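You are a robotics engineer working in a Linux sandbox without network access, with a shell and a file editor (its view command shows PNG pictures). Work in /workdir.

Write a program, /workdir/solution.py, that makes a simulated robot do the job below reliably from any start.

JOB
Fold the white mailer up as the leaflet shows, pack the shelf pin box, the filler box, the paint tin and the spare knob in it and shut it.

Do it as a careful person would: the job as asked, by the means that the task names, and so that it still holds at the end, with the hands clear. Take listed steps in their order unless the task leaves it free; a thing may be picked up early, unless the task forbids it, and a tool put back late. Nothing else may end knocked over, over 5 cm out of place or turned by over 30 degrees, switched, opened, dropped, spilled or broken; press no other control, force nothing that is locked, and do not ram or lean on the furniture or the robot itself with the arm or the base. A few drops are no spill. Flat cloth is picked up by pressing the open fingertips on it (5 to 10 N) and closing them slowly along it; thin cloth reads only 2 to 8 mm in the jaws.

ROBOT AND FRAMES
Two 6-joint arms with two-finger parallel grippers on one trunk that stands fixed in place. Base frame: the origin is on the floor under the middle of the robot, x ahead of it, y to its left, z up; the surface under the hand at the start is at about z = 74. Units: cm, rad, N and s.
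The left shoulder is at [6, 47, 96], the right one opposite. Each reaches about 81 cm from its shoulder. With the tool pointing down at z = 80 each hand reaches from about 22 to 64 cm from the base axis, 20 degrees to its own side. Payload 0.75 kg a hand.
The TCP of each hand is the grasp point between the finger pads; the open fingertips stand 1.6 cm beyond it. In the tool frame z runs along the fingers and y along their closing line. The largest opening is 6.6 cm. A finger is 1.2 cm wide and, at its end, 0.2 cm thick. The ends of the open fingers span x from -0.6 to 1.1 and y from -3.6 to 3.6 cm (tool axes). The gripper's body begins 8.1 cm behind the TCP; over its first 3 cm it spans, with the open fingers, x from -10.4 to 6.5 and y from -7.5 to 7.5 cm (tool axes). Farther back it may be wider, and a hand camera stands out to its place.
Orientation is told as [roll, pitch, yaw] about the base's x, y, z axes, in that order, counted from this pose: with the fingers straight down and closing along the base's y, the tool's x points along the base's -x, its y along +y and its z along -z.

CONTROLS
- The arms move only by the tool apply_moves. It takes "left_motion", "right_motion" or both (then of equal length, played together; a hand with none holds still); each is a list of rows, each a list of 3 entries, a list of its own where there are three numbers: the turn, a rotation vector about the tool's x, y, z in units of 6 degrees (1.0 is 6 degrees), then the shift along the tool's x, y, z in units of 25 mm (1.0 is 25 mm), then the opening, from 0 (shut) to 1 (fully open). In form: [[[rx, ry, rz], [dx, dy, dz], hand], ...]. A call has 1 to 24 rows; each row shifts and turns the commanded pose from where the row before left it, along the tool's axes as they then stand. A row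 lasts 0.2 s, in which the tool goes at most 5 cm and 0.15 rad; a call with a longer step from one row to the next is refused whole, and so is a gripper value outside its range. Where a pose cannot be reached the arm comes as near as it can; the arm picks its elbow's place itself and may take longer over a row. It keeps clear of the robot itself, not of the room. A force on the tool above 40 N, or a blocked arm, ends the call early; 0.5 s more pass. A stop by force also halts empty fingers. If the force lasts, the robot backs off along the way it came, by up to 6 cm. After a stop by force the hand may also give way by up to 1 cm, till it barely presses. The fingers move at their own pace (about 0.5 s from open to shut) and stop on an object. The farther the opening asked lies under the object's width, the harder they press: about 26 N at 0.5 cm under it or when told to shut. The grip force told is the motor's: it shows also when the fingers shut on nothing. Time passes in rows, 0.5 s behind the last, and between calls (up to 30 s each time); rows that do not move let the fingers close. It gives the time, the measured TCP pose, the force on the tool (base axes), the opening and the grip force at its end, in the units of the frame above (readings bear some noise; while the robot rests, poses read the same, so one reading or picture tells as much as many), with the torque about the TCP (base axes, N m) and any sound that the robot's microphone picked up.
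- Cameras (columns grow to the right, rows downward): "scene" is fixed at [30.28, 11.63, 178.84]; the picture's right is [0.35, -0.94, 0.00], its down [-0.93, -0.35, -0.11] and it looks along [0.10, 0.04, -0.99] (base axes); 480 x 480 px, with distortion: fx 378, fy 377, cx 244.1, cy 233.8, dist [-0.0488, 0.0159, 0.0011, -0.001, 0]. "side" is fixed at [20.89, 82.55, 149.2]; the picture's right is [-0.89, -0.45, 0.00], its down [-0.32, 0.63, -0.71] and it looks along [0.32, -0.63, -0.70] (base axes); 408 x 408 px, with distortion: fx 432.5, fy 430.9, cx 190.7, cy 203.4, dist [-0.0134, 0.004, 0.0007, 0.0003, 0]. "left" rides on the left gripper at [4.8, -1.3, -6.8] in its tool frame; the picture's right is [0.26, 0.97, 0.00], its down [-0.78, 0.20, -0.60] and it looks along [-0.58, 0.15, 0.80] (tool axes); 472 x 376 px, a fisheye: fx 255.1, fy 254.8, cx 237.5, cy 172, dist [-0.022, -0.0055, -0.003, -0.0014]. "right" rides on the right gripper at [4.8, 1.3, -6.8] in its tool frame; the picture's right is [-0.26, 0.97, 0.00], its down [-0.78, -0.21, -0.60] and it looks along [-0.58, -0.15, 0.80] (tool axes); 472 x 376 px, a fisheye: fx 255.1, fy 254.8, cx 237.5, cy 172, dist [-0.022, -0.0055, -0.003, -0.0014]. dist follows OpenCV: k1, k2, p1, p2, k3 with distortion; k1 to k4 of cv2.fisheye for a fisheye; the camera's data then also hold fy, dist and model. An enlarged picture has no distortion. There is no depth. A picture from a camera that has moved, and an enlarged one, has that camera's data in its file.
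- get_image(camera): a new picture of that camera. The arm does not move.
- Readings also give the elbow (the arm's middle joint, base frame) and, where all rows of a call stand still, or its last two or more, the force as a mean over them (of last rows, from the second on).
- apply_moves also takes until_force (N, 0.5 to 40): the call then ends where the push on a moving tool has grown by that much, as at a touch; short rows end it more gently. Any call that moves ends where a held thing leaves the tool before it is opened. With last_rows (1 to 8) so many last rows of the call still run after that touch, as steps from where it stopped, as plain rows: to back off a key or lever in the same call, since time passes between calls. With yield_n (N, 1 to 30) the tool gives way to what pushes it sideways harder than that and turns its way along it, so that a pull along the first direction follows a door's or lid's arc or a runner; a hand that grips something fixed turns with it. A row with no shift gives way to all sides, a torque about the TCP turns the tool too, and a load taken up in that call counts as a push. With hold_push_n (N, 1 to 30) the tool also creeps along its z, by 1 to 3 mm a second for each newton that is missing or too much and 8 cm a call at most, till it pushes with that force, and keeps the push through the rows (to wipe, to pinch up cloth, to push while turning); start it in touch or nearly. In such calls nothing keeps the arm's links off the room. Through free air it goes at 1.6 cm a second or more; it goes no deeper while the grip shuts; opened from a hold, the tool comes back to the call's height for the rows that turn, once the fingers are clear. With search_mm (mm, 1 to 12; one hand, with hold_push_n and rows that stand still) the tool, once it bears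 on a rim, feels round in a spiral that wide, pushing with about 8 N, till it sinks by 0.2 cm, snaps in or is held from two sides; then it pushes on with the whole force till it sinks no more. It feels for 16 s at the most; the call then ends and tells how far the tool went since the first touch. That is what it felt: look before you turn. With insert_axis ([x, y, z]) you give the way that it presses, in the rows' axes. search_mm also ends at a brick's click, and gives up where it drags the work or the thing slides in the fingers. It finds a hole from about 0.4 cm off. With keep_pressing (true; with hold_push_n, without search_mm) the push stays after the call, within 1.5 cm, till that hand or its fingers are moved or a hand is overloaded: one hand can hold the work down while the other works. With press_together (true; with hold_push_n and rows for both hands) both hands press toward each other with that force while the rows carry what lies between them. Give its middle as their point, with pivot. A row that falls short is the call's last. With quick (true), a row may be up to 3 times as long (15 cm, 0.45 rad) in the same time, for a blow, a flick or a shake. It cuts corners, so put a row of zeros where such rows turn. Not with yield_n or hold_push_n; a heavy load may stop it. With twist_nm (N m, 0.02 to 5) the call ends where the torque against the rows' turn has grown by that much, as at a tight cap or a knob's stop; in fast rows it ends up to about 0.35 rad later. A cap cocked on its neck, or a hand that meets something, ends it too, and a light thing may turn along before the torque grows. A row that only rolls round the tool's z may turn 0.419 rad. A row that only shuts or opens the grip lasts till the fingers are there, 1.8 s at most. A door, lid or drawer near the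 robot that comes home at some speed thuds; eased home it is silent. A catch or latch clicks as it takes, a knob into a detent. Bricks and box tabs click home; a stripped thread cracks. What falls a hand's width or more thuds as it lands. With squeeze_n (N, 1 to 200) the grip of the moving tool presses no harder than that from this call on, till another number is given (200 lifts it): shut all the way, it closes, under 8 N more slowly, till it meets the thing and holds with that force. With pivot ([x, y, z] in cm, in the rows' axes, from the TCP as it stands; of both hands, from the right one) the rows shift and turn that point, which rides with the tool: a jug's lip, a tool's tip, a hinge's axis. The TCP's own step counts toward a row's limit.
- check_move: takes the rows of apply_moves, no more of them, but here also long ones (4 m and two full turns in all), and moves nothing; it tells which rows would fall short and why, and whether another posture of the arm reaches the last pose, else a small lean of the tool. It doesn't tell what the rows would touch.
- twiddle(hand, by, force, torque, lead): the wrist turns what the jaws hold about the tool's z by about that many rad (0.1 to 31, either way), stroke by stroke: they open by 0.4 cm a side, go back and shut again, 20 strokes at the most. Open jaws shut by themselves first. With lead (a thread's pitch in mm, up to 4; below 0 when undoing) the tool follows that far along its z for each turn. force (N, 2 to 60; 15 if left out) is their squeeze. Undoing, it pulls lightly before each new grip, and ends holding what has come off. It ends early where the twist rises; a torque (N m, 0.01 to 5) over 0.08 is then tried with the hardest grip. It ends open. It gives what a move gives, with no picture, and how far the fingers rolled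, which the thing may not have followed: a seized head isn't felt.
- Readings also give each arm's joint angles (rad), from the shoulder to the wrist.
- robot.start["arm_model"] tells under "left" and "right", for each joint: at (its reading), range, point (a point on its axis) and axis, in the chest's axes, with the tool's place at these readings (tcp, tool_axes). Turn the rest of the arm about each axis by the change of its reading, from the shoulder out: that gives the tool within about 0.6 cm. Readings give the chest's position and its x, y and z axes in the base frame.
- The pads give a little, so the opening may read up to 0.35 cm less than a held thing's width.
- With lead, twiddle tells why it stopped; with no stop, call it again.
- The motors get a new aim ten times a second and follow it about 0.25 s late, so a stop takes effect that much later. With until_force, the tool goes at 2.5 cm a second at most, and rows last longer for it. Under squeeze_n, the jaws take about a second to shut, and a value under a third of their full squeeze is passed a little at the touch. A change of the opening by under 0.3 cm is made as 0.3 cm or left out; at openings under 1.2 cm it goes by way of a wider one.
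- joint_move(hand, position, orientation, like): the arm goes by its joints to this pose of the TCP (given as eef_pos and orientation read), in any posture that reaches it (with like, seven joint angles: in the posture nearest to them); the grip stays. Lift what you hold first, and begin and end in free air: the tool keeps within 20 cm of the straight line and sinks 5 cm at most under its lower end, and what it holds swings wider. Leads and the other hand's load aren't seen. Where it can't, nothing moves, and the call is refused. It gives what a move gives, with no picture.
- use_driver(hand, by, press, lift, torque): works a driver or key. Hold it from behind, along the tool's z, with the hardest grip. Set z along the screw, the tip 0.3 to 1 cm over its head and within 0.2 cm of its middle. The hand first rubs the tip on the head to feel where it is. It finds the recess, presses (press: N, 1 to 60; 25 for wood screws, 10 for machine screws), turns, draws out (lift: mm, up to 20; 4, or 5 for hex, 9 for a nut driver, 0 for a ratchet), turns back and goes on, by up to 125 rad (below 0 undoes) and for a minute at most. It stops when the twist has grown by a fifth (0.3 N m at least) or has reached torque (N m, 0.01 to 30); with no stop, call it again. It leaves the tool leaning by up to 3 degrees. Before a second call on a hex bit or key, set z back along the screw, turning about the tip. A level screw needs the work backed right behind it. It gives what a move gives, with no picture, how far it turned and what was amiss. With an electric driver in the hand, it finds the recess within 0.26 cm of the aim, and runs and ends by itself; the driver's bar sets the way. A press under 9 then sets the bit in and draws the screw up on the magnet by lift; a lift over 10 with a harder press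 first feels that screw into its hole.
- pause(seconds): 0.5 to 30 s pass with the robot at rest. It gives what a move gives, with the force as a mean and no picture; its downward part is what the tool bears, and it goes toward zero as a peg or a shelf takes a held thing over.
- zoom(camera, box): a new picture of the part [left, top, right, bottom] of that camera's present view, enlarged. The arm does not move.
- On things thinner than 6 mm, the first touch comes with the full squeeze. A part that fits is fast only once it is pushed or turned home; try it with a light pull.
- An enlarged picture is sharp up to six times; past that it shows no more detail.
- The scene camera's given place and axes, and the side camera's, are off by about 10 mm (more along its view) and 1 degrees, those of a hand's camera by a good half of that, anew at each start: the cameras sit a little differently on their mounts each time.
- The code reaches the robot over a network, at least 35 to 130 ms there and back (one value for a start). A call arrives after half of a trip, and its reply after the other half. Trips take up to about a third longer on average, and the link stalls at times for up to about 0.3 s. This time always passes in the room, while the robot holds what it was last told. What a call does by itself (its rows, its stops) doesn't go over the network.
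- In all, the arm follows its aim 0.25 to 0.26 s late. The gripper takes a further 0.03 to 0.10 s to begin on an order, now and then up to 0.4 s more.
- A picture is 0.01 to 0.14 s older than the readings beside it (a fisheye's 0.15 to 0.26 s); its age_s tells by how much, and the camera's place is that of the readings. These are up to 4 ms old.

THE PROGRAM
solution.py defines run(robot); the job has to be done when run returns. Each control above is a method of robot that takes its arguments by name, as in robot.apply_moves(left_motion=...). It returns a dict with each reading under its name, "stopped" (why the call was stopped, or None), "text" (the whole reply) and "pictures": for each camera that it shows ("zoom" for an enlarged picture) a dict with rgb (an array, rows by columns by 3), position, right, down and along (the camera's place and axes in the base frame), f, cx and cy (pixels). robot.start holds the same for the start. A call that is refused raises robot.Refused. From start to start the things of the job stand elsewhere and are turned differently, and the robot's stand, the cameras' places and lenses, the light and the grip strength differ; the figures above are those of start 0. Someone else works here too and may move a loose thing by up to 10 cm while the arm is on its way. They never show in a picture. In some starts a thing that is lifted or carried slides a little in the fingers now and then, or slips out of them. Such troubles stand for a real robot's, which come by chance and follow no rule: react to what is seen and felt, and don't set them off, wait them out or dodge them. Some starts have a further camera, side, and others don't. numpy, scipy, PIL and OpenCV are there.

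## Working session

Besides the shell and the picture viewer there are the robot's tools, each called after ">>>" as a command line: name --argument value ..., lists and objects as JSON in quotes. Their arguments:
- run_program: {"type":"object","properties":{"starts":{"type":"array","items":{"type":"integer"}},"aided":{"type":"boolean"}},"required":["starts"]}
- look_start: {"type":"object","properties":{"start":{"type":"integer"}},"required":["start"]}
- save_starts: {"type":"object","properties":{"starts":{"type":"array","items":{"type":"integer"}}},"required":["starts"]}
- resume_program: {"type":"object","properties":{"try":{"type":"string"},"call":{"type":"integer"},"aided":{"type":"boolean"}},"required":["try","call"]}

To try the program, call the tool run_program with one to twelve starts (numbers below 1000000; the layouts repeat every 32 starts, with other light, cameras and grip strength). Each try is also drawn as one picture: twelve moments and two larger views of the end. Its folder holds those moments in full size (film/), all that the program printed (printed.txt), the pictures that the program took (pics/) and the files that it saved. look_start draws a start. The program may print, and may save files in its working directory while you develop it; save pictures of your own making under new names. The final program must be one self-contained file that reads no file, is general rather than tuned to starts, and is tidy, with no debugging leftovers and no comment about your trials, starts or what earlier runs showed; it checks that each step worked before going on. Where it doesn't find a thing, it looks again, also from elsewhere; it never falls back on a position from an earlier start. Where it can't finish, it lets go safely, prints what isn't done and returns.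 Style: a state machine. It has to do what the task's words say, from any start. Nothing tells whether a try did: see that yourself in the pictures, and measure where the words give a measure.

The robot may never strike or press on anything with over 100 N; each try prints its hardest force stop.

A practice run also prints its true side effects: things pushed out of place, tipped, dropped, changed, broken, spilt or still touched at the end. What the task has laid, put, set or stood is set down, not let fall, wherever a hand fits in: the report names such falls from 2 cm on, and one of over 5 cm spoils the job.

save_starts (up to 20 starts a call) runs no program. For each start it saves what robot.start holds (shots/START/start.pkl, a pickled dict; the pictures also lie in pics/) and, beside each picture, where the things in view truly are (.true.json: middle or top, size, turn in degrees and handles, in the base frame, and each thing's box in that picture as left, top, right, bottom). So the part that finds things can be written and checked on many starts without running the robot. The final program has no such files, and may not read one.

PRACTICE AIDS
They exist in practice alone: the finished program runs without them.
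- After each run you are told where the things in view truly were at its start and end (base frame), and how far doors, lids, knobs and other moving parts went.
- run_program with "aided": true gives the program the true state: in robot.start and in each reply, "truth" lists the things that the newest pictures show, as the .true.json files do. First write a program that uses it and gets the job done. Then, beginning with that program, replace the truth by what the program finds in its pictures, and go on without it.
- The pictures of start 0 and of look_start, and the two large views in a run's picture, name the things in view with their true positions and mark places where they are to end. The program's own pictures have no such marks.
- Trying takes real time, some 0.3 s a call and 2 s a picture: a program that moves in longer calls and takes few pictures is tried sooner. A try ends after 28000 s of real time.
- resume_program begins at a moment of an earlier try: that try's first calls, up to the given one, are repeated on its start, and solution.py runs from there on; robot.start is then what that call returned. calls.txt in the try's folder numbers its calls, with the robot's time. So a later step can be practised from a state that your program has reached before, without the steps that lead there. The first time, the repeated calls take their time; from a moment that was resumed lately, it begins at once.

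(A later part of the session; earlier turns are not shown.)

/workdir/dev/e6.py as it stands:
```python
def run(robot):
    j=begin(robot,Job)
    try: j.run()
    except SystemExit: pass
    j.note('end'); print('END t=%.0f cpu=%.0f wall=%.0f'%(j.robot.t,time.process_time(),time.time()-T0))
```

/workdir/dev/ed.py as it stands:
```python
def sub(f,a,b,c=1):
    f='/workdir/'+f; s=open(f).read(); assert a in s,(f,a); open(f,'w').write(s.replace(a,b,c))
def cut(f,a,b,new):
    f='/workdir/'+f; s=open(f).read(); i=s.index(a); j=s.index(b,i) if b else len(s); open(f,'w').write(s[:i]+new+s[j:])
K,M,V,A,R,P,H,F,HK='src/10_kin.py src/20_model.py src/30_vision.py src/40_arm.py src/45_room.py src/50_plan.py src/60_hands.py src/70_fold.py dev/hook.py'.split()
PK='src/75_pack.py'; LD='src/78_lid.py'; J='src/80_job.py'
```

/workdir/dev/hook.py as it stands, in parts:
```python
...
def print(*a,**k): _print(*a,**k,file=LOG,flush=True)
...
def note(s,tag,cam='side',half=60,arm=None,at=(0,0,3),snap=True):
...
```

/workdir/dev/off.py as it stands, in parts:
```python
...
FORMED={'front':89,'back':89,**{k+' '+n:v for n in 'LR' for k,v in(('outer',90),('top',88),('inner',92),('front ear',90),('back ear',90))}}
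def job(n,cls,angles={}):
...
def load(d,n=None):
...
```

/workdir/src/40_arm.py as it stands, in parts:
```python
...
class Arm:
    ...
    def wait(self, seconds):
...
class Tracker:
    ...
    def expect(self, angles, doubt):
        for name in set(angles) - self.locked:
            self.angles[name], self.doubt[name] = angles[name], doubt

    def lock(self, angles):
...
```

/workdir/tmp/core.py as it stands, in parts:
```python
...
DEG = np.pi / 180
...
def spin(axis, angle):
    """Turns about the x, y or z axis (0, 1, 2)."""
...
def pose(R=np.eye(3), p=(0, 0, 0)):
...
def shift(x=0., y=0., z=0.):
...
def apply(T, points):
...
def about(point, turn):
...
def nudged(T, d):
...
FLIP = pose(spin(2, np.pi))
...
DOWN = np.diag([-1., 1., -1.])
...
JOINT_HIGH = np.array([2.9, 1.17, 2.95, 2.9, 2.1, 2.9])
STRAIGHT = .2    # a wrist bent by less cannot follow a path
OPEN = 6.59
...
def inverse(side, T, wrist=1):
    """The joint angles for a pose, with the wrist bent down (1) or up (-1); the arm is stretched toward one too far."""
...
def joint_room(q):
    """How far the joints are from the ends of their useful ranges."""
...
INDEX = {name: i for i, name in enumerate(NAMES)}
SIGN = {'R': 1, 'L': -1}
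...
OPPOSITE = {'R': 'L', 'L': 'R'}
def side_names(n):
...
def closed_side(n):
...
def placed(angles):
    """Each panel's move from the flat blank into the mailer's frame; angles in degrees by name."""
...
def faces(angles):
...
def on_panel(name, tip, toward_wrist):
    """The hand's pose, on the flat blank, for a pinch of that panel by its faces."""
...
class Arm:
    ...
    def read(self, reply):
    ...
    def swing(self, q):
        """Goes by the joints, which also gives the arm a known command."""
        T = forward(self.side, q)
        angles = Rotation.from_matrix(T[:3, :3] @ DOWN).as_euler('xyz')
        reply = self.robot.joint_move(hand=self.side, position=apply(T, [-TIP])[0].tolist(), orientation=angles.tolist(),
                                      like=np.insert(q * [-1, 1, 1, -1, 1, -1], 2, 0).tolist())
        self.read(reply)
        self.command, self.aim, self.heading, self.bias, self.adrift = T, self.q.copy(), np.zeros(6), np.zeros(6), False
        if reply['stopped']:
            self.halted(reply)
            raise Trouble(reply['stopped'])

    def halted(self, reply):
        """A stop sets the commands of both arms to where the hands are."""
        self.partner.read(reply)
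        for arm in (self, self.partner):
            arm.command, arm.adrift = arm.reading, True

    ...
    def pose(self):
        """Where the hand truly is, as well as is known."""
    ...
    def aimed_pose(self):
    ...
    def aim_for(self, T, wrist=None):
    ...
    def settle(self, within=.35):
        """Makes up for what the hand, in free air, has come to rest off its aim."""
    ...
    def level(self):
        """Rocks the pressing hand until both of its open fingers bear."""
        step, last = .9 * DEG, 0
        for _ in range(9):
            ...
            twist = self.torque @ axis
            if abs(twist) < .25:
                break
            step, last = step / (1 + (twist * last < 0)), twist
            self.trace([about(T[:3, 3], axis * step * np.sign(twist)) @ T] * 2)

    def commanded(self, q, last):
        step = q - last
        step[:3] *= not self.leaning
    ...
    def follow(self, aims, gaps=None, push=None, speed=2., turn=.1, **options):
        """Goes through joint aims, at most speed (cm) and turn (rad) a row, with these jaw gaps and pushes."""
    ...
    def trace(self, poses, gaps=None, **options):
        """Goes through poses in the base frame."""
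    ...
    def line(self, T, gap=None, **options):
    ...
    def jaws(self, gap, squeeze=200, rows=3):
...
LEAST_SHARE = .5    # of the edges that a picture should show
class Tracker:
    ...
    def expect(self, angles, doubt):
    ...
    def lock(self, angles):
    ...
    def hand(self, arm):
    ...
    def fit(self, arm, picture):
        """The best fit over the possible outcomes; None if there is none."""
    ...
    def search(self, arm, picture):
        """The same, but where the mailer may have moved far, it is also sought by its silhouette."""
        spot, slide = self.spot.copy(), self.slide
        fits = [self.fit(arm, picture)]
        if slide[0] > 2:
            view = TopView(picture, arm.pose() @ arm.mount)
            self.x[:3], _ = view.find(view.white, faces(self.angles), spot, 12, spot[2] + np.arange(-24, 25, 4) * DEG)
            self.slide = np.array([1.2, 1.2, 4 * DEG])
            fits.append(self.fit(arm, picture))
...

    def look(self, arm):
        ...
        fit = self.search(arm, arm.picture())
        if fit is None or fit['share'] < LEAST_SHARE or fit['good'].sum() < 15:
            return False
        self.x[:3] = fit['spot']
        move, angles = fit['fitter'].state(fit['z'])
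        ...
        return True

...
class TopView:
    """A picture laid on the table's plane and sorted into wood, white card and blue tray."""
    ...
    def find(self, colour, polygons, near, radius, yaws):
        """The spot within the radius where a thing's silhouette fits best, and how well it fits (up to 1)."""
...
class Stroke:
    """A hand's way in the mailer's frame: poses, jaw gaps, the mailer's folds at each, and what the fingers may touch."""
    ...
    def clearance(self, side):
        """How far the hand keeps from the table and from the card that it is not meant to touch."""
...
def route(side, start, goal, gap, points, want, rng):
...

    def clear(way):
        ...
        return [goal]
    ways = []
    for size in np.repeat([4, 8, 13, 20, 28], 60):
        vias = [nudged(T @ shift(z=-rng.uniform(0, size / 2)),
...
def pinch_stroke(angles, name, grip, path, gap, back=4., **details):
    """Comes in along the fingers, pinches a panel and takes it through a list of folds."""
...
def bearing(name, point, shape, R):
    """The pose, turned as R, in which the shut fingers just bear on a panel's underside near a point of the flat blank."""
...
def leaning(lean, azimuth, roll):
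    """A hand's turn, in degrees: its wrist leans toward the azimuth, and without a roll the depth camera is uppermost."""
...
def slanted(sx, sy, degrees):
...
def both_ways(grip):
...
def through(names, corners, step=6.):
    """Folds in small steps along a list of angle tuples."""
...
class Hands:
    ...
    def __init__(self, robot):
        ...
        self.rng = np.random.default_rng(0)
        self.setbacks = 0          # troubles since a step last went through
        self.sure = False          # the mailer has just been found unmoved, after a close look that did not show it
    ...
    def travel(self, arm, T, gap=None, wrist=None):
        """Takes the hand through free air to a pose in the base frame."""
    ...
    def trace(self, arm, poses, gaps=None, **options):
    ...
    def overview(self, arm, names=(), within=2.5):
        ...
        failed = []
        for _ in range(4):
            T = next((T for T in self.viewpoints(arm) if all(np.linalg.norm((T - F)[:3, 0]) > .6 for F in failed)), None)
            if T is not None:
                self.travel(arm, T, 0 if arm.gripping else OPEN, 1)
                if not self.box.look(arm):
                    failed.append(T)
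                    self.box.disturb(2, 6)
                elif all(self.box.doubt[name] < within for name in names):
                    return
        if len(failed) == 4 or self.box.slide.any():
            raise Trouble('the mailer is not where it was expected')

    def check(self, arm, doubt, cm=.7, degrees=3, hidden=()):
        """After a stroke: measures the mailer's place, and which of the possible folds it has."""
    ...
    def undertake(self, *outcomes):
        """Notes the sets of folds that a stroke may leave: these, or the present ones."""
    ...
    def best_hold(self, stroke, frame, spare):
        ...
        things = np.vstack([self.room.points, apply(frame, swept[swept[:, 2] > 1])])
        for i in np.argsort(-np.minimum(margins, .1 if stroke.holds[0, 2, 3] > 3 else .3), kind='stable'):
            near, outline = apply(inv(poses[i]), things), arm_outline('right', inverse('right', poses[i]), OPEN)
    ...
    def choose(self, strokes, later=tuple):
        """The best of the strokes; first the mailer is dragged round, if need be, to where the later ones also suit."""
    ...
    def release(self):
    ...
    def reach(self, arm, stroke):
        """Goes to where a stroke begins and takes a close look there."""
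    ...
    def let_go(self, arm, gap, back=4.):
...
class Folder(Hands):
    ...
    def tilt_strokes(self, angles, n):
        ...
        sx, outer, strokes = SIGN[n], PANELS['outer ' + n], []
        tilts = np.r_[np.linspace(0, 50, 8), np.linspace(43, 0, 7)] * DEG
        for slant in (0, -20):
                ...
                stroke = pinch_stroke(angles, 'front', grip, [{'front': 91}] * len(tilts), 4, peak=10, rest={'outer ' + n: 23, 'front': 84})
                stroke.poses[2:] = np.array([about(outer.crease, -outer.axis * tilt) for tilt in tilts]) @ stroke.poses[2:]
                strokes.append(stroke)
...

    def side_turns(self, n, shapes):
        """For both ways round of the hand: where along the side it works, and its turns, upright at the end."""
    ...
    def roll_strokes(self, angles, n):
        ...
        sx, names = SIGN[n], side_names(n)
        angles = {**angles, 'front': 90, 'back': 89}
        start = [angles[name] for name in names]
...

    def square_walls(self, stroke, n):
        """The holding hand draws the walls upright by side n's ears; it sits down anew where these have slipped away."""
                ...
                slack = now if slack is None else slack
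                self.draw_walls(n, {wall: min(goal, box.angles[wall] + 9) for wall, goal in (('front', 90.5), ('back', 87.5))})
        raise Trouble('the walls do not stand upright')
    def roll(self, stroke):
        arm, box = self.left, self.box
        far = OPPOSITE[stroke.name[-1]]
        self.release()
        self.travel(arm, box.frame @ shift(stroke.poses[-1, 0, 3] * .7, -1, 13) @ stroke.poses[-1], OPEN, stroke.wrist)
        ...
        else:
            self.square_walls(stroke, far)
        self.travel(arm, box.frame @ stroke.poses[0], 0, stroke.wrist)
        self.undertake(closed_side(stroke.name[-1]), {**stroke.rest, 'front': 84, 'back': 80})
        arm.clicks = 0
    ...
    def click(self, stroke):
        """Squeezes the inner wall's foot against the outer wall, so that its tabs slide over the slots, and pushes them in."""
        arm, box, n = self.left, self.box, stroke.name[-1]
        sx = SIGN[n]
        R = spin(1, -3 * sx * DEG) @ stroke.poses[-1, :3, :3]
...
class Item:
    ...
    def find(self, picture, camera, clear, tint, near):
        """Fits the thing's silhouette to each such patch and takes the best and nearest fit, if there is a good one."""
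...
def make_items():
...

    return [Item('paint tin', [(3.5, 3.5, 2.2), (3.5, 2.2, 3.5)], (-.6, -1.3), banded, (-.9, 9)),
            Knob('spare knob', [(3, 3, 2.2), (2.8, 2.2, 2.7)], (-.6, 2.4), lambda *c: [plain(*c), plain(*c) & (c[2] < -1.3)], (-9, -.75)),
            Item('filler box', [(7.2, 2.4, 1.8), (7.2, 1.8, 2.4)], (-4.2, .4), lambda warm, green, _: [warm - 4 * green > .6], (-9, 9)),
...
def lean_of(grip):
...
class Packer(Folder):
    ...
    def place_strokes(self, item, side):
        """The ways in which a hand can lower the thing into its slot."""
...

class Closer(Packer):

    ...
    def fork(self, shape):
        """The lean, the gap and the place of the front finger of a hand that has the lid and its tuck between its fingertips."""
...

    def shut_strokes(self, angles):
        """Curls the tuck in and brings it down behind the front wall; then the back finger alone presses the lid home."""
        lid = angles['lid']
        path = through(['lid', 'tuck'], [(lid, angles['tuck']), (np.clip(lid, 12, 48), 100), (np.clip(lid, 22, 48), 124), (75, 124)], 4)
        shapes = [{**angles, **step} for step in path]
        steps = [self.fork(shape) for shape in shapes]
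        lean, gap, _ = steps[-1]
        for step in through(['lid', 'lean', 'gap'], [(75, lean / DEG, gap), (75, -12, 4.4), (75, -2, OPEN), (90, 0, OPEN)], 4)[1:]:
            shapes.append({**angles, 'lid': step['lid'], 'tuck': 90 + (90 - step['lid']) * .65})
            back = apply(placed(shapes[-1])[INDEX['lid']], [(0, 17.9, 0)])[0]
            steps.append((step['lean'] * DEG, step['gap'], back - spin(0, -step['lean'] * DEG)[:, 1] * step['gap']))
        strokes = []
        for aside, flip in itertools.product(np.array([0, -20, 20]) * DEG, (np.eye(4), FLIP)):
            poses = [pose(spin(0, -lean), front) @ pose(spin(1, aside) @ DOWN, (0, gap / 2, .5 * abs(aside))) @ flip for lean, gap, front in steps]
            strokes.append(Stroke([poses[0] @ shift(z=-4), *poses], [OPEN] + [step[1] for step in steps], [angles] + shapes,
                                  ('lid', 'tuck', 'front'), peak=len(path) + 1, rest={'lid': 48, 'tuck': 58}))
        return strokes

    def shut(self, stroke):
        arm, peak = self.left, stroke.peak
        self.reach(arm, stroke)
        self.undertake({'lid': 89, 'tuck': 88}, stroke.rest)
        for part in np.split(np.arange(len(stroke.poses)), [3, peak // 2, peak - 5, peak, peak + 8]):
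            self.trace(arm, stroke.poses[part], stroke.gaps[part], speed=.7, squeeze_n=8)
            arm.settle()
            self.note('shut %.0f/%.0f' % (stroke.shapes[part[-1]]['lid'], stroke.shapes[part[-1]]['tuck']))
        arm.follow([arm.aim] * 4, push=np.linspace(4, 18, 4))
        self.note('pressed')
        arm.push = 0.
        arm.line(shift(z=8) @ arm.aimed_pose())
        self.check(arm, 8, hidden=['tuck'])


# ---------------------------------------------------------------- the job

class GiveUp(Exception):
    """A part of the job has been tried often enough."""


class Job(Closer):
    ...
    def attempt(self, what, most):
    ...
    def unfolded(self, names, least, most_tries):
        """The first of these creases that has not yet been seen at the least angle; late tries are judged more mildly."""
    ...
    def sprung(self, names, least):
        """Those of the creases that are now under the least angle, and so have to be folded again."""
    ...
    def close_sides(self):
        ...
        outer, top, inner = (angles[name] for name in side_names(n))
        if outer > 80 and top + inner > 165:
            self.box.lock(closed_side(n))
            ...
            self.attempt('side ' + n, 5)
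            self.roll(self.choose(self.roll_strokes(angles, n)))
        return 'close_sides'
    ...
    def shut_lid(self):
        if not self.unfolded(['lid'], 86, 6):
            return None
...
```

```bash
cd /workdir && cat > tmp/e.py <<'E'
exec(open('/workdir/dev/ed.py').read())
# 1, 2
sub(A,"like=np.insert(q * [-1, 1, 1, -1, 1, -1], 2, 0).tolist())","like=np.insert(q * JOINT_SENSE[self.side], 2, 0).tolist())")
sub(K,"STRAIGHT = .2 ","JOINT_SENSE = {'left': [-1, 1, 1, -1, 1, -1], 'right': [1] * 6}    # of the robot's readings\nSTRAIGHT = .2 ")
sub(A,"self.partner.read(reply)","self.partner.read({**reply, 'text': ''})")
# 3, 4
cut(F,"    def side_turns(","    def square_walls(",'''    def side_turns(self, n, turned):
        """For both ways round of the hand: where along the side it works, and its turns as the side's creases add up."""
        return [(y, [spin(0, np.interp(now, (110, 160), (0, aslant)) * DEG)
                     @ leaning(np.interp(now, (105, 175), (38, 0)), 90 - 90 * SIGN[n], roll * SIGN[n]) for now in turned])
                for roll, y, aslant in ((-90, -1.9, 0), (90, -3.2, 15))]

    def side_stroke(self, n, poses, gaps, shapes, peak):
        return Stroke(poses, gaps, shapes, side_names(n) + ['front ear ' + n, 'back ear ' + n], name='inner ' + n,
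                      holds=self.holds(shapes[0], n), peak=peak)

    def roll_strokes(self, angles, n):
        """The inner finger wipes the wall's top over the ears and takes the inner wall down; the outer one backs it."""
        sx, names = SIGN[n], side_names(n)
        angles = {**angles, 'front': 90, 'back': 89, names[1]: 2, names[2]: 2}
        outer = angles[names[0]]
        rise = through(names + ['at'], [(outer, 0, 0, 19.5), (max(outer, 55), 4, 4, 18.6), (90, 8, 8, 17.8)], 5)
        path = rise + through(names + ['at'], [(90, 8, 8, 17.8), (90, 88, 14, 18), (90, 90, 55, 18.6), (90, 90, 74, 18.9)], 5)[1:]
        shapes, turned, strokes = [{**angles, **step} for step in path], [sum(step[name] for name in names) for step in path], []
        for y, turns in self.side_turns(n, turned):
            poses, gaps = [], []
            for shape, R, now in zip(shapes, turns, turned):
                T = bearing(names[2], (sx * shape['at'], y), shape, R)
                gaps.append(np.clip(np.interp(now, (140, 168, 195, 225), (7.6, 11.7, 11.3, 9.05)) - sx * T[0, 3], 0, OPEN))
                poses.append(T @ shift(y=gaps[-1] / 2 * np.sign(sx * R[0, 1])))
            strokes.append(self.side_stroke(n, [shift(3.5 * sx, 0, 2) @ poses[0], shift(x=1.5 * sx) @ poses[0], *poses],
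                                            [0, 0] + gaps, [angles] * 2 + shapes, 2 + len(rise)))
        return strokes

    def reroll_strokes(self, angles, n):
        """A side that has sprung open again is stood up by the outer finger before the inner one takes it down."""
        sx, names = SIGN[n], side_names(n)
        path = through(names + ['turned', 'x', 'z', 'gap'],
                       [(50, 48, 30, 105, 20, 3.8, OPEN), (50, 48, 50, 105, 11.8, 3.6, 6.4), (90, 48, 40, 112, 9.1, 4.6, 5.4),
                        (90, 62, 40, 130, 9.1, 4.6, 4.9), (90, 80, 40, 153, 9.1, 4.1, 4.2), (90, 90, 50, 168, 9.1, 3.4, 3.4),
                        (90, 90, 74, 175, 9.05, 2.7, 2.5)], 5)
        strokes, shapes, gaps = [], [{**angles, 'front': 90, 'back': 89, **step} for step in path], [step['gap'] for step in path]
        for y, turns in self.side_turns(n, [step['turned'] for step in path]):
            poses = [pose(R, (sx * step['x'], y, step['z'])) @ shift(y=-step['gap'] / 2 * np.sign(sx * R[0, 1])) for step, R in zip(path, turns)]
            strokes.append(self.side_stroke(n, poses, gaps, shapes, 2))
        return strokes

''')
sub(F,"(('front', 90.5), ('back', 87.5))","(('front', 89.5), ('back', 87.5))")
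cut(F,"        self.travel(arm, box.frame @ stroke.poses[0], 0, stroke.wrist)\n        self.undertake(closed",None,'''        self.travel(arm, box.frame @ stroke.poses[0], stroke.gaps[0], stroke.wrist)
        arm.clicks = self.right.clicks = 0
        self.undertake({'outer ' + n: 50, 'front': 84, 'back': 80})
        self.trace(arm, stroke.poses[:stroke.peak], stroke.gaps[:stroke.peak], speed=.7)
        self.note('risen')
        box.expect(dict(zip(side_names(n), (51, 49, 3))), 3)
        self.under_way = [closed_side(n)] + [{'outer ' + n: 51, 'inner ' + n: inner, 'front': 84, 'back': 80} for inner in (3, 60)]
        self.trace(arm, stroke.poses[stroke.peak:], stroke.gaps[stroke.peak:], speed=.7)
        self.note('roll 90/90')
        self.click(stroke)

    def clicked(self):
        return self.left.clicks + self.right.clicks > 1

    def click(self, stroke):
        """Squeezes the inner wall's foot against the outer wall, so that its tabs slide over the slots, and pushes them in.

        Where they will not go, the holding hand eases the front and back walls out, and then in.
        """
        arm, box, n = self.left, self.box, stroke.name[-1]
        sx, y, held = SIGN[n], stroke.poses[-1, 1, 3], self.right.grip
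        R = spin(1, -3 * sx * DEG) @ stroke.poses[-1, :3, :3]
        for height, squeeze, ease in ((1, 7, 0), (.7, 7, 0), (1, 11, .5), (.7, 11, .2), (1, 11, -.4), (.4, 7, 0)):
            if ease and not box.locked:
                self.right.jaws(min(OPEN, held + ease))
            self.trace(arm, [pose(R, (sx * 7.5, y, height))], 3.4, push=0, speed=.4)
            self.trace(arm, [pose(R, (sx * 8.5, y, height + .1))], .9, speed=.15, squeeze_n=40)
            arm.jaws(0, 40, 6)
            self.note('squeezed')
            if not self.clicked():
                arm.jaws(0, squeeze, 4)
                self.trace(arm, [pose(R, (sx * 8.5, y, height - .4))], push=12, speed=.1)
                self.note('pushed', snap=False)
            if self.clicked():
                box.lock(closed_side(n))
                self.under_way = []
                break
        self.let_go(arm, 3, 7)
        self.release()
        self.check(arm, 10, hidden=['top ' + n, 'front ear ' + n, 'back ear ' + n])
''')
sub(F,"        far = OPPOSITE[stroke.name[-1]]\n","")
sub(F,"        arm, box = self.left, self.box\n        self.release()","        arm, box, n = self.left, self.box, stroke.name[-1]\n        self.release()")
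sub(F,"self.square_walls(stroke, far)","self.square_walls(stroke, OPPOSITE[n])")
sub(J,"self.roll(self.choose(self.roll_strokes(angles, n)))","self.roll(self.choose((self.reroll_strokes if top > 25 else self.roll_strokes)(angles, n)))")
sub(J,"if outer > 80 and top + inner > 165:","if outer > 80 and top + inner > 150:")
# 6
cut(F,"        tilts = np.r_[np.linspace(0, 50, 8)","                stroke.poses[2:]",'''        path = through(['front'], [(angles['front'],), (91,)], 8)
        tilts = np.r_[np.zeros(len(path)), np.linspace(7, 50, 7), np.linspace(43, 0, 7)] * DEG
        for slant in (0, -20):
            for grip in both_ways(on_panel('front', (sx * 3, -8.8), slanted(sx, -1, slant))):
                stroke = pinch_stroke(angles, 'front', grip, path + path[-1:] * 14, 4, peak=len(path) + 9,
                                      rest={'outer ' + n: 23, 'front': 84})
''')
# 7
sub(A,'''        """The same, but where the mailer may have moved far, it is also sought by its silhouette."""
        spot, slide = self.spot.copy(), self.slide
        fits = [self.fit(arm, picture)]
        if slide[0] > 2:
            view = TopView(picture, arm.pose() @ arm.mount)
            self.x[:3], _ = view.find(view.white, faces(self.angles), spot, 12, spot[2] + np.arange(-24, 25, 4) * DEG)
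            self.slide''','''        """The same, but a poor fit is tried again more freely; a mailer that may have moved far is sought by its silhouette."""
        spot, slide = self.spot.copy(), self.slide
        fits = [self.fit(arm, picture)]
        if slide[0] > 2:
            view = TopView(picture, arm.pose() @ arm.mount)
            self.x[:3], _ = view.find(view.white, faces(self.angles), spot, 12, spot[2] + np.arange(-24, 25, 4) * DEG)
        if slide[0] > 2 or slide[0] < 1 and fits[0] and fits[0]['share'] < LEAST_SHARE + .1:
            self.slide''')
sub(A,'''        if fit is None or fit['share'] < LEAST_SHARE or fit['good'].sum() < 15:
            return False
''','''        if fit is None or fit['share'] < LEAST_SHARE:
            return False
        if fit['good'].sum() < 15:    # a glimpse confirms a place that is known, but measures nothing
            return self.slide[0] < .8
''')
# 8
cut(P,"    ways = []\n    for size in","\n\nSPOTS =",'''    for _ in range(4):
        ways = []
        for size in np.repeat([4, 8, 13, 20, 28], 60):
            vias = [nudged(T @ shift(z=-rng.uniform(0, size / 2)),
                           np.r_[rng.normal(0, size / 4, 2), rng.uniform(0, size), rng.normal(0, size / 100, 3)]) for T in tips]
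            vias = np.array([inverse(side, T, np.sign(q[4])) for T, q in zip(vias, (start, goal))])
            ways += [np.array([start, *v, goal]) for v in (vias, vias[:1], vias[1:]) if joint_room(v).min() > -.05]
        for way in sorted(ways, key=lambda way: np.linalg.norm(np.diff(way, axis=0) * [4, 4, 3, 1, 1.5, .7], axis=1).sum()):
            if clear(way):
                return list(way[1:])
    return None
''')
# 9
sub(PK,"(-.6, -1.3), banded","(-.6, 2.4), banded"); sub(PK,"(-.6, 2.4), lambda *c","(-.6, -1.3), lambda *c")
# 10
cut(LD,"    def shut_strokes(",None,'''    def shut_strokes(self, angles):
        """Curls the tuck in and brings it down behind the front wall; then the back finger alone presses the lid home."""
        lid = angles['lid']
        path = through(['lid', 'tuck'], [(lid, angles['tuck']), (np.clip(lid, 12, 48), 100), (np.clip(lid, 22, 48), 124), (75, 124)], 4)
        shapes = [{**angles, **step} for step in path]
        steps = [self.fork(shape) for shape in shapes]
        press = [(75, steps[-1][0] / DEG, steps[-1][1]), (75, -12, 4.4), (75, -2, OPEN), (90, 0, OPEN)]
        if lid > TUCKED:
            shapes, steps, press = [], [], [(65, 0, OPEN), (90, 0, OPEN)]
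        pauses = [3, len(steps) // 2, len(steps) - 4, len(steps) + 1] if steps else []
        for step in through(['lid', 'lean', 'gap'], press, 4)[1:]:
            shapes.append({**angles, 'lid': step['lid'], 'tuck': 90 + (90 - step['lid']) * .65})
            back = apply(placed(shapes[-1])[INDEX['lid']], [(0, 17.9, 0)])[0]
            steps.append((step['lean'] * DEG, step['gap'], back - spin(0, -step['lean'] * DEG)[:, 1] * step['gap']))
        strokes = []
        for aside, flip in itertools.product(np.array([0, -20, 20]) * DEG, (np.eye(4), FLIP)):
            poses = [pose(spin(0, -lean), front) @ pose(spin(1, aside) @ DOWN, (0, gap / 2, .5 * abs(aside))) @ flip for lean, gap, front in steps]
            strokes.append(Stroke([poses[0] @ shift(z=-4), *poses], [OPEN] + [step[1] for step in steps], [angles] + shapes,
                                  ('lid', 'tuck', 'front'), pauses=pauses))
        return strokes

    def shut(self, stroke):
        """Tells whether the finger went all the way down with the lid, and the lid is seen to stay there."""
        arm = self.left
        self.reach(arm, stroke)
        self.undertake({'lid': 90, 'tuck': 88}, {'lid': 78, 'tuck': 99}, {'lid': 48, 'tuck': 58})
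        for part in np.split(np.arange(len(stroke.poses)), stroke.pauses):
            arm.settle()
            self.trace(arm, stroke.poses[part], stroke.gaps[part], speed=.7, squeeze_n=8)
            self.note('shut %.0f/%.0f' % (stroke.shapes[part[-1]]['lid'], stroke.shapes[part[-1]]['tuck']))
        arm.follow([arm.aim] * 4, push=np.linspace(.25, 1, 4) * np.clip(26 - arm.force[2], 4, 18))
        self.note('pressed')
        home = self.box.hand(arm)[2, 3] < stroke.poses[-1, 2, 3] + .95
        arm.push = 0.
        arm.line(shift(z=8) @ arm.aimed_pose())
        self.check(arm, 6, hidden=['tuck'])
        return home and self.box.angles['lid'] > 85 and self.box.doubt['lid'] < 5
''')
sub(LD,"class Closer(","TUCKED = 68    # a lid that stays down so far has its tuck behind the front wall\n\n\nclass Closer(")
cut(J,"        if not self.unfolded(['lid'], 86, 6):","    # trouble",'''        if self.box.angles['lid'] < 30 and self.sprung(['wing L', 'wing R'], 76):
            return 'fold_wings'
        self.attempt('lid', 6)
        return None if self.shut(self.choose(self.shut_strokes(self.box.angles))) else 'shut_lid'

''')
# 11
sub(H,".1 if stroke.holds[0, 2, 3] > 3 else .3",".2 if stroke.holds[0, 2, 3] > 3 else .3")
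sub(A,'''            if abs(twist) < .25:
                break
            step, last = step / (1 + (twist * last < 0)), twist
            self.trace([about(T[:3, 3], axis * step * np.sign(twist)) @ T] * 2)''','''            step, last = step / (1 + (twist * last < 0)), twist
            aim = self.aim_for(about(T[:3, 3], axis * step * np.sign(twist)) @ T)
            if abs(twist) < .25 or joint_room(aim) < -.12:
                break
            self.follow([aim] * 2)''')
E
python tmp/e.py && cat dev/fake.py dev/b.sh dev/all.sh dev/sum.py; cat > tmp/t.py <<'E'
exec(open('/workdir/dev/off.py').read())
j=job(2,Job,FORMED); j.box.locked=set(FORMED)
for it in j.items:
    for side in('left','right'):
        S=j.place_strokes(it,side); print(it.name,side,len(S),sorted({lean_of(s.grip) for s in S})[:12],max(s.ease for s in S))
    it.packed=True
a={**j.box.angles,'outer R':51,'top R':49,'inner R':50}
for s in j.reroll_strokes(a,'R')+j.roll_strokes({**a,'outer R':20},'R'): print(len(s.poses),s.clearance('left'),s.poses[-1,:3,3],s.gaps[-1],s.gaps.max())
E
cat src/[1-8]*.py > tmp/core.py; OMP_NUM_THREADS=1 python tmp/t.py | sed 's/np.float64//g'
```

```text
"""kinematic stand-in, only to catch python errors before a real try"""
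import sys,pickle,json,runpy,os,numpy as np
sys.path.insert(0,'/workdir/dev')
import lib0 as L
class Fake:
    class Refused(Exception): pass
    fake=True; pried=22
    def __init__(s,n):
        s.start=pickle.load(open(f'/workdir/shots/{n}/start.pkl','rb')); T={}
        for c in ('scene','side','left','right'):
            for t in json.load(open(f'/workdir/shots/{n}/pics/000_{c}.true.json'))['things']: T[t['name']]=t
        t=T['white mailer']; s.home=np.array([*t['centre'][:2],t['yaw']*L.D])
        for t in T.values():
            if 'now' in t: t['now']=json.loads(os.environ.get('NOW','{}')).get(t['name'][13:],0)
            if t['name']=='white mailer' and 'AT' in os.environ: a=json.loads(os.environ['AT']); t['centre']=a[:2]+[74.1]; t['yaw']=a[2]
        s.start['truth']=list(T.values()); s.st=dict(s.start); s.st['pictures']={}
        s.p={h:np.array(s.start[h+'_eef_pos']) for h in('left','right')}; s.R={h:L.rpy(s.start[h+'_orientation']) for h in s.p}; s.n=0
    def out(s):
        s.n+=1
        for h in s.p:
            s.st[h+'_eef_pos']=list(s.p[h]); s.st[h+'_orientation']=list(L.to_rpy(s.R[h])); q=L.ik(h,s.p[h],s.R[h])
            if q is None: print('FAKE unreachable',h,s.p[h])
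            elif s.st[h+'_joint angles'][5]>0 and (q[4]>2.19 or q[4]<.08 or abs(q[3])>3.05 or abs(q[5])>3.05 or q[2]>3.1): print('FAKE limit',h,q)
        return dict(s.st)
    def apply_moves(s,**k):
        for h in s.p:
            rows=k.get(h+'_motion') or []
            assert len(rows)<=24
            for r,d,g in rows:
                assert np.linalg.norm(d)<=2 and np.linalg.norm(r)*6*L.D<=.15 and 0<=g<=1,(r,d,g)
                s.p[h]=s.p[h]+s.R[h]@d*2.5; s.R[h]=s.R[h]@L.rv(np.array(r)*6*L.D); s.st[h+'_opening']=max(.2,g*6.59); s.st['time']+=.2
        return s.out()
    def joint_move(s,hand,position,orientation,like=None): s.st[hand+'_joint angles']=like; s.st['stopped']=None; s.p[hand]=np.array(position); s.R[hand]=L.rpy(orientation); return s.out()
    def check_move(s,**k): return {"text":"ok","stopped":None}
    def pause(s,seconds): return s.out()
    def get_image(s,camera): return {'pictures':{camera:s.start['pictures'][camera]},'stopped':None}
    def zoom(s,camera,box): return {'pictures':{'zoom':s.start['pictures'][camera]},'stopped':None}
os.makedirs(os.environ.get('WD','/workdir/tmp'),exist_ok=True); os.chdir(os.environ.get('WD','/workdir/tmp')); f=Fake(int(sys.argv[1])); runpy.run_path('/workdir/solution.py')['run'](f); print('FAKE ok',f.n,'calls',f.st['time'])
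# usage: b.sh EXP START [lines]
cd /workdir; cat src/[1-8]*.py > tmp/core.py; cat tmp/core.py dev/hook.py dev/$1.py > solution.py; python dev/fake.py $2 2>&1 | tail -8; tail -${3:-12} tmp/log.txt
# usage: all.sh "starts"
cd /workdir; export OMP_NUM_THREADS=1; cat src/[1-8]*.py > tmp/core.py; cat tmp/core.py dev/hook.py dev/e6.py > solution.py
echo $1 | tr ' ' '\n' | xargs -P2 -I{} sh -c 'TROUBLES=${TR:-1} WD=/workdir/tmp/d{} python dev/fake.py {} > tmp/o{}.txt 2>&1; echo {} $(grep -v "FAKE limit" tmp/o{}.txt | tail -1 | cut -c1-150) drags $(grep -c "^drag" tmp/d{}/log.txt) $(grep -h "Troub\|   at\|END" tmp/d{}/log.txt | sed "s/Trouble while//" | awk "!s[\$0]++" | cut -c1-110)'
# usage: sum.py RUN [starts]: one line per start of strokes and what they left
import sys,glob,re
for d in sorted(glob.glob('/workdir/runs/%s_start*'%sys.argv[1]),key=lambda d:int(d.split('start')[1])):
    if sys.argv[2:] and d.split('start')[1] not in sys.argv[2:]: continue
    out=[]; last=None
    for blk in open(d+'/log.txt').read().split('STATE ')[1:]:
        st=blk.split()[0]; n=re.search(r'n=(\d+)',blk)[1]; tok=''
        if st!=last: out.append('|'+st.split('_')[-1]+'@'+n); last=st
        tok+='d'*blk.count('\ndrag by')
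        m=re.findall(r" stroke ([\w ]*) (\{.*\})",blk); T=re.findall(r'TRUE.*',blk) or re.findall(r' est .*',blk)
        ang=dict(re.findall(r'(\w+)=(-?\d+)',T[-1])) if T else {}
        if 'lifted@' in blk: k=''.join(w[0] for w in m[-1][0].split()); tok+='p%d:%s%s'%(blk.count('miss out'),k,ang.get(k,'0'))
        elif ' roll ' in blk: tok+='roll'+'h'*blk.count('held@')+'C'*blk.count('click, click')
        elif m and m[-1][1]!='{}': k=list(eval(m[-1][1])); k=k[1] if k==['L','T'] and 'tuck' in st else k[0]; tok+=k+ang.get(k,'0')
        tok+='t'*blk.count('taken@')+'u'*blk.count('put@')+'x'*blk.count('FAIL')+'n'*blk.count('NONE\n')+('!'+n)*('Trouble while' in blk)
        if tok: out.append(re.sub(r'n{4,}',lambda m:'n*%d'%len(m[0]),tok))
    print(d.split('start')[1]+':',' '.join(out[2:]),*re.findall(r'The mailer is f|Giving up after [^.]*|END t=\d+',open(d+'/log.txt').read()))
paint tin left 14 [((0.34), (0.0)), ((0.42), (0.0)), ((0.5), (0.0)), ((0.57), (0.0)), ((0.64), (0.0))] 1.52602
paint tin right 13 [((0.34), (0.0)), ((0.42), (0.0)), ((0.5), (0.0)), ((0.57), (0.0)), ((0.64), (0.0))] 1.52602
spare knob left 14 [((-0.42), (0.0)), ((-0.34), (0.0)), ((0.0), (0.0)), ((0.09), (0.0)), ((0.17), (0.0)), ((0.26), (0.0))] 1.0148461
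spare knob right 13 [((-0.42), (0.0)), ((-0.34), (0.0)), ((0.0), (0.0)), ((0.09), (0.0)), ((0.17), (0.0)), ((0.26), (0.0))] 1.0148461
filler box left 8 [((-0.57), (0.12)), ((-0.5), (0.12)), ((0.17), (-0.12)), ((0.17), (0.0)), ((0.26), (-0.12)), ((0.26), (0.0)), ((0.34), (-0.12)), ((0.42), (-0.12))] 0.5831391
filler box right 8 [((-0.57), (0.12)), ((-0.5), (0.12)), ((0.17), (-0.12)), ((0.17), (0.0)), ((0.26), (-0.12)), ((0.26), (0.0)), ((0.34), (-0.12)), ((0.42), (-0.12))] 0.5831391
shelf pin box left 6 [((-0.57), (-0.12)), ((-0.5), (-0.12)), ((0.26), (0.0)), ((0.26), (0.12)), ((0.34), (0.12)), ((0.42), (0.12))] 0.56801623
shelf pin box right 6 [((-0.57), (-0.12)), ((-0.5), (-0.12)), ((0.26), (0.0)), ((0.26), (0.12)), ((0.34), (0.12)), ((0.42), (0.12))] 0.56801623
33 1.1412599 [ 7.8 -1.9  2.7] 2.5 6.59
33 0.39214286 [ 7.8 -3.2  2.7] 2.5 6.59
49 1.1441326 [ 7.74 -1.9   2.72] 2.629322230214915 6.034663885642528
49 0.42046395 [ 7.67 -3.2   2.76] 2.7638988676462795 6.017503697029239
```

```bash
cd /workdir && cat > tmp/e.py <<'E'
exec(open('/workdir/dev/ed.py').read())
sub(F,", 'back': 89, names[1]: 2, names[2]: 2}",", 'back': 89}")
cut(F,"        box.expect(dict(zip(side_names(n), (51, 49, 3))), 3)","        self.trace(arm, stroke.poses[stroke.peak:], stroke.gaps",
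'''        self.under_way = [closed_side(n)] + [dict(zip(side_names(n), (51, 49, inner)), front=84, back=80) for inner in (3, 60)]
''')
sub(A,"            self.angles[name], self.doubt[name] = angles[name], doubt\n","""            narrow = name.startswith('top')    # no picture tells this crease from the next
            self.angles[name], self.doubt[name] = angles[name], min(doubt, 5.5) if narrow else doubt
""")
E
python tmp/e.py; ls shots | tr '\n' ' '; time sh dev/all.sh "18 19 20 22 23 24"
```

```text
0 1 10 11 12 13 14 15 16 17 18 19 2 20 21 22 23 24 25 26 27 28 29 3 30 31 4 5 6 7 8 9 19 FAKE ok 440 calls 603.6000000000003 drags 7 END t=604 cpu=46 wall=47
18 FAKE ok 461 calls 636.6000000000078 drags 11 END t=637 cpu=55 wall=56
20 FAKE ok 478 calls 630.6000000000064 drags 7 END t=631 cpu=53 wall=54
22 FAKE ok 446 calls 600.1999999999995 drags 7 END t=600 cpu=48 wall=48
23 FAKE ok 450 calls 633.6000000000071 drags 8 END t=634 cpu=53 wall=54
24 FAKE ok 480 calls 647.4000000000102 drags 7 END t=647 cpu=54 wall=54
real	2m40.987s
user	4m57.790s
sys	0m13.980s
```

```bash
cd /workdir && time sh dev/all.sh "25 26 27 28 29 30 31"
```

```text
26 FAKE ok 445 calls 600.3999999999995 drags 7 END t=600 cpu=50 wall=51
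25 FAKE ok 485 calls 652.6000000000114 drags 10 END t=653 cpu=54 wall=54
28 FAKE ok 453 calls 620.4000000000041 drags 10 END t=620 cpu=51 wall=52
27 FAKE ok 502 calls 693.0000000000206 drags 9 END t=693 cpu=62 wall=62
29 FAKE ok 460 calls 620.200000000004 drags 5 END t=620 cpu=48 wall=48
30 FAKE ok 464 calls 622.0000000000044 drags 8 END t=622 cpu=53 wall=53
31 FAKE ok 472 calls 647.0000000000101 drags 8 END t=647 cpu=47 wall=46
real	3m23.862s
user	5m51.608s
sys	0m15.405s
```

```bash
cd /workdir && cat dev/e6.py; python - <<'E'
import pickle
print({n:int(pickle.load(open(f'shots/{n}/start.pkl','rb'))['left_eef_pos'][0]*100+.5)%6 for n in (18,19,20,22,23,24,25,26,27,28,29,30)})
E
cat > dev/e8.py <<'E'
_click=Folder.click; NC=[0]
def click_(s,stroke):
    k=NC[0]; NC[0]+=1
    if k!=int(s.robot.start['left_eef_pos'][0]*100+.5)%6 or k>1: return _click(s,stroke)
    n=stroke.name[-1]; print(' SABOTAGE'); s.left.jaws(1.2); s.left.wait(4); s.let_go(s.left,3,7); s.release(); s.check(s.left,10,hidden=['top '+n,'front ear '+n,'back ear '+n])
Folder.click=click_
E
cat dev/e6.py >> dev/e8.py; OMP_NUM_THREADS=1 sh dev/b.sh e8 18 3
```

```text
def run(robot):
    j=begin(robot,Job)
    try: j.run()
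    except SystemExit: pass
    j.note('end'); print('END t=%.0f cpu=%.0f wall=%.0f'%(j.robot.t,time.process_time(),time.time()-T0))
{18: 2, 19: 5, 20: 3, 22: 1, 23: 5, 24: 2, 25: 2, 26: 2, 27: 2, 28: 5, 29: 5, 30: 5}
FAKE ok 461 calls 636.6000000000078
 stroke  {} w1 m0.40
The mailer is folded, packed and shut.
END t=637 cpu=57 wall=57
```

```bash
cd /workdir && python - <<'E'
import pickle
for m in (5,7,8): print({n:int(pickle.load(open(f'shots/{n}/start.pkl','rb'))['left_eef_pos'][0]*100+.5)%m for n in (18,19,20,22,23,24,25,26,27,28,29,30)})
E
```

```text
{18: 0, 19: 1, 20: 3, 22: 3, 23: 3, 24: 4, 25: 0, 26: 2, 27: 4, 28: 0, 29: 4, 30: 0}
{18: 3, 19: 2, 20: 1, 22: 4, 23: 1, 24: 5, 25: 0, 26: 1, 27: 2, 28: 4, 29: 5, 30: 2}
{18: 0, 19: 5, 20: 3, 22: 5, 23: 1, 24: 6, 25: 6, 26: 6, 27: 2, 28: 7, 29: 7, 30: 7}
```

```bash
cd /workdir && sed -i 's/+.5)%6/+.5)%8/' dev/e8.py && OMP_NUM_THREADS=1 sh dev/b.sh e8 18 3; grep -c SABO tmp/log.txt
```

```text
FAKE ok 431 calls 603.6000000000003
 stroke  {} w1 m0.40
The mailer is folded, packed and shut.
END t=604 cpu=60 wall=59
1
```

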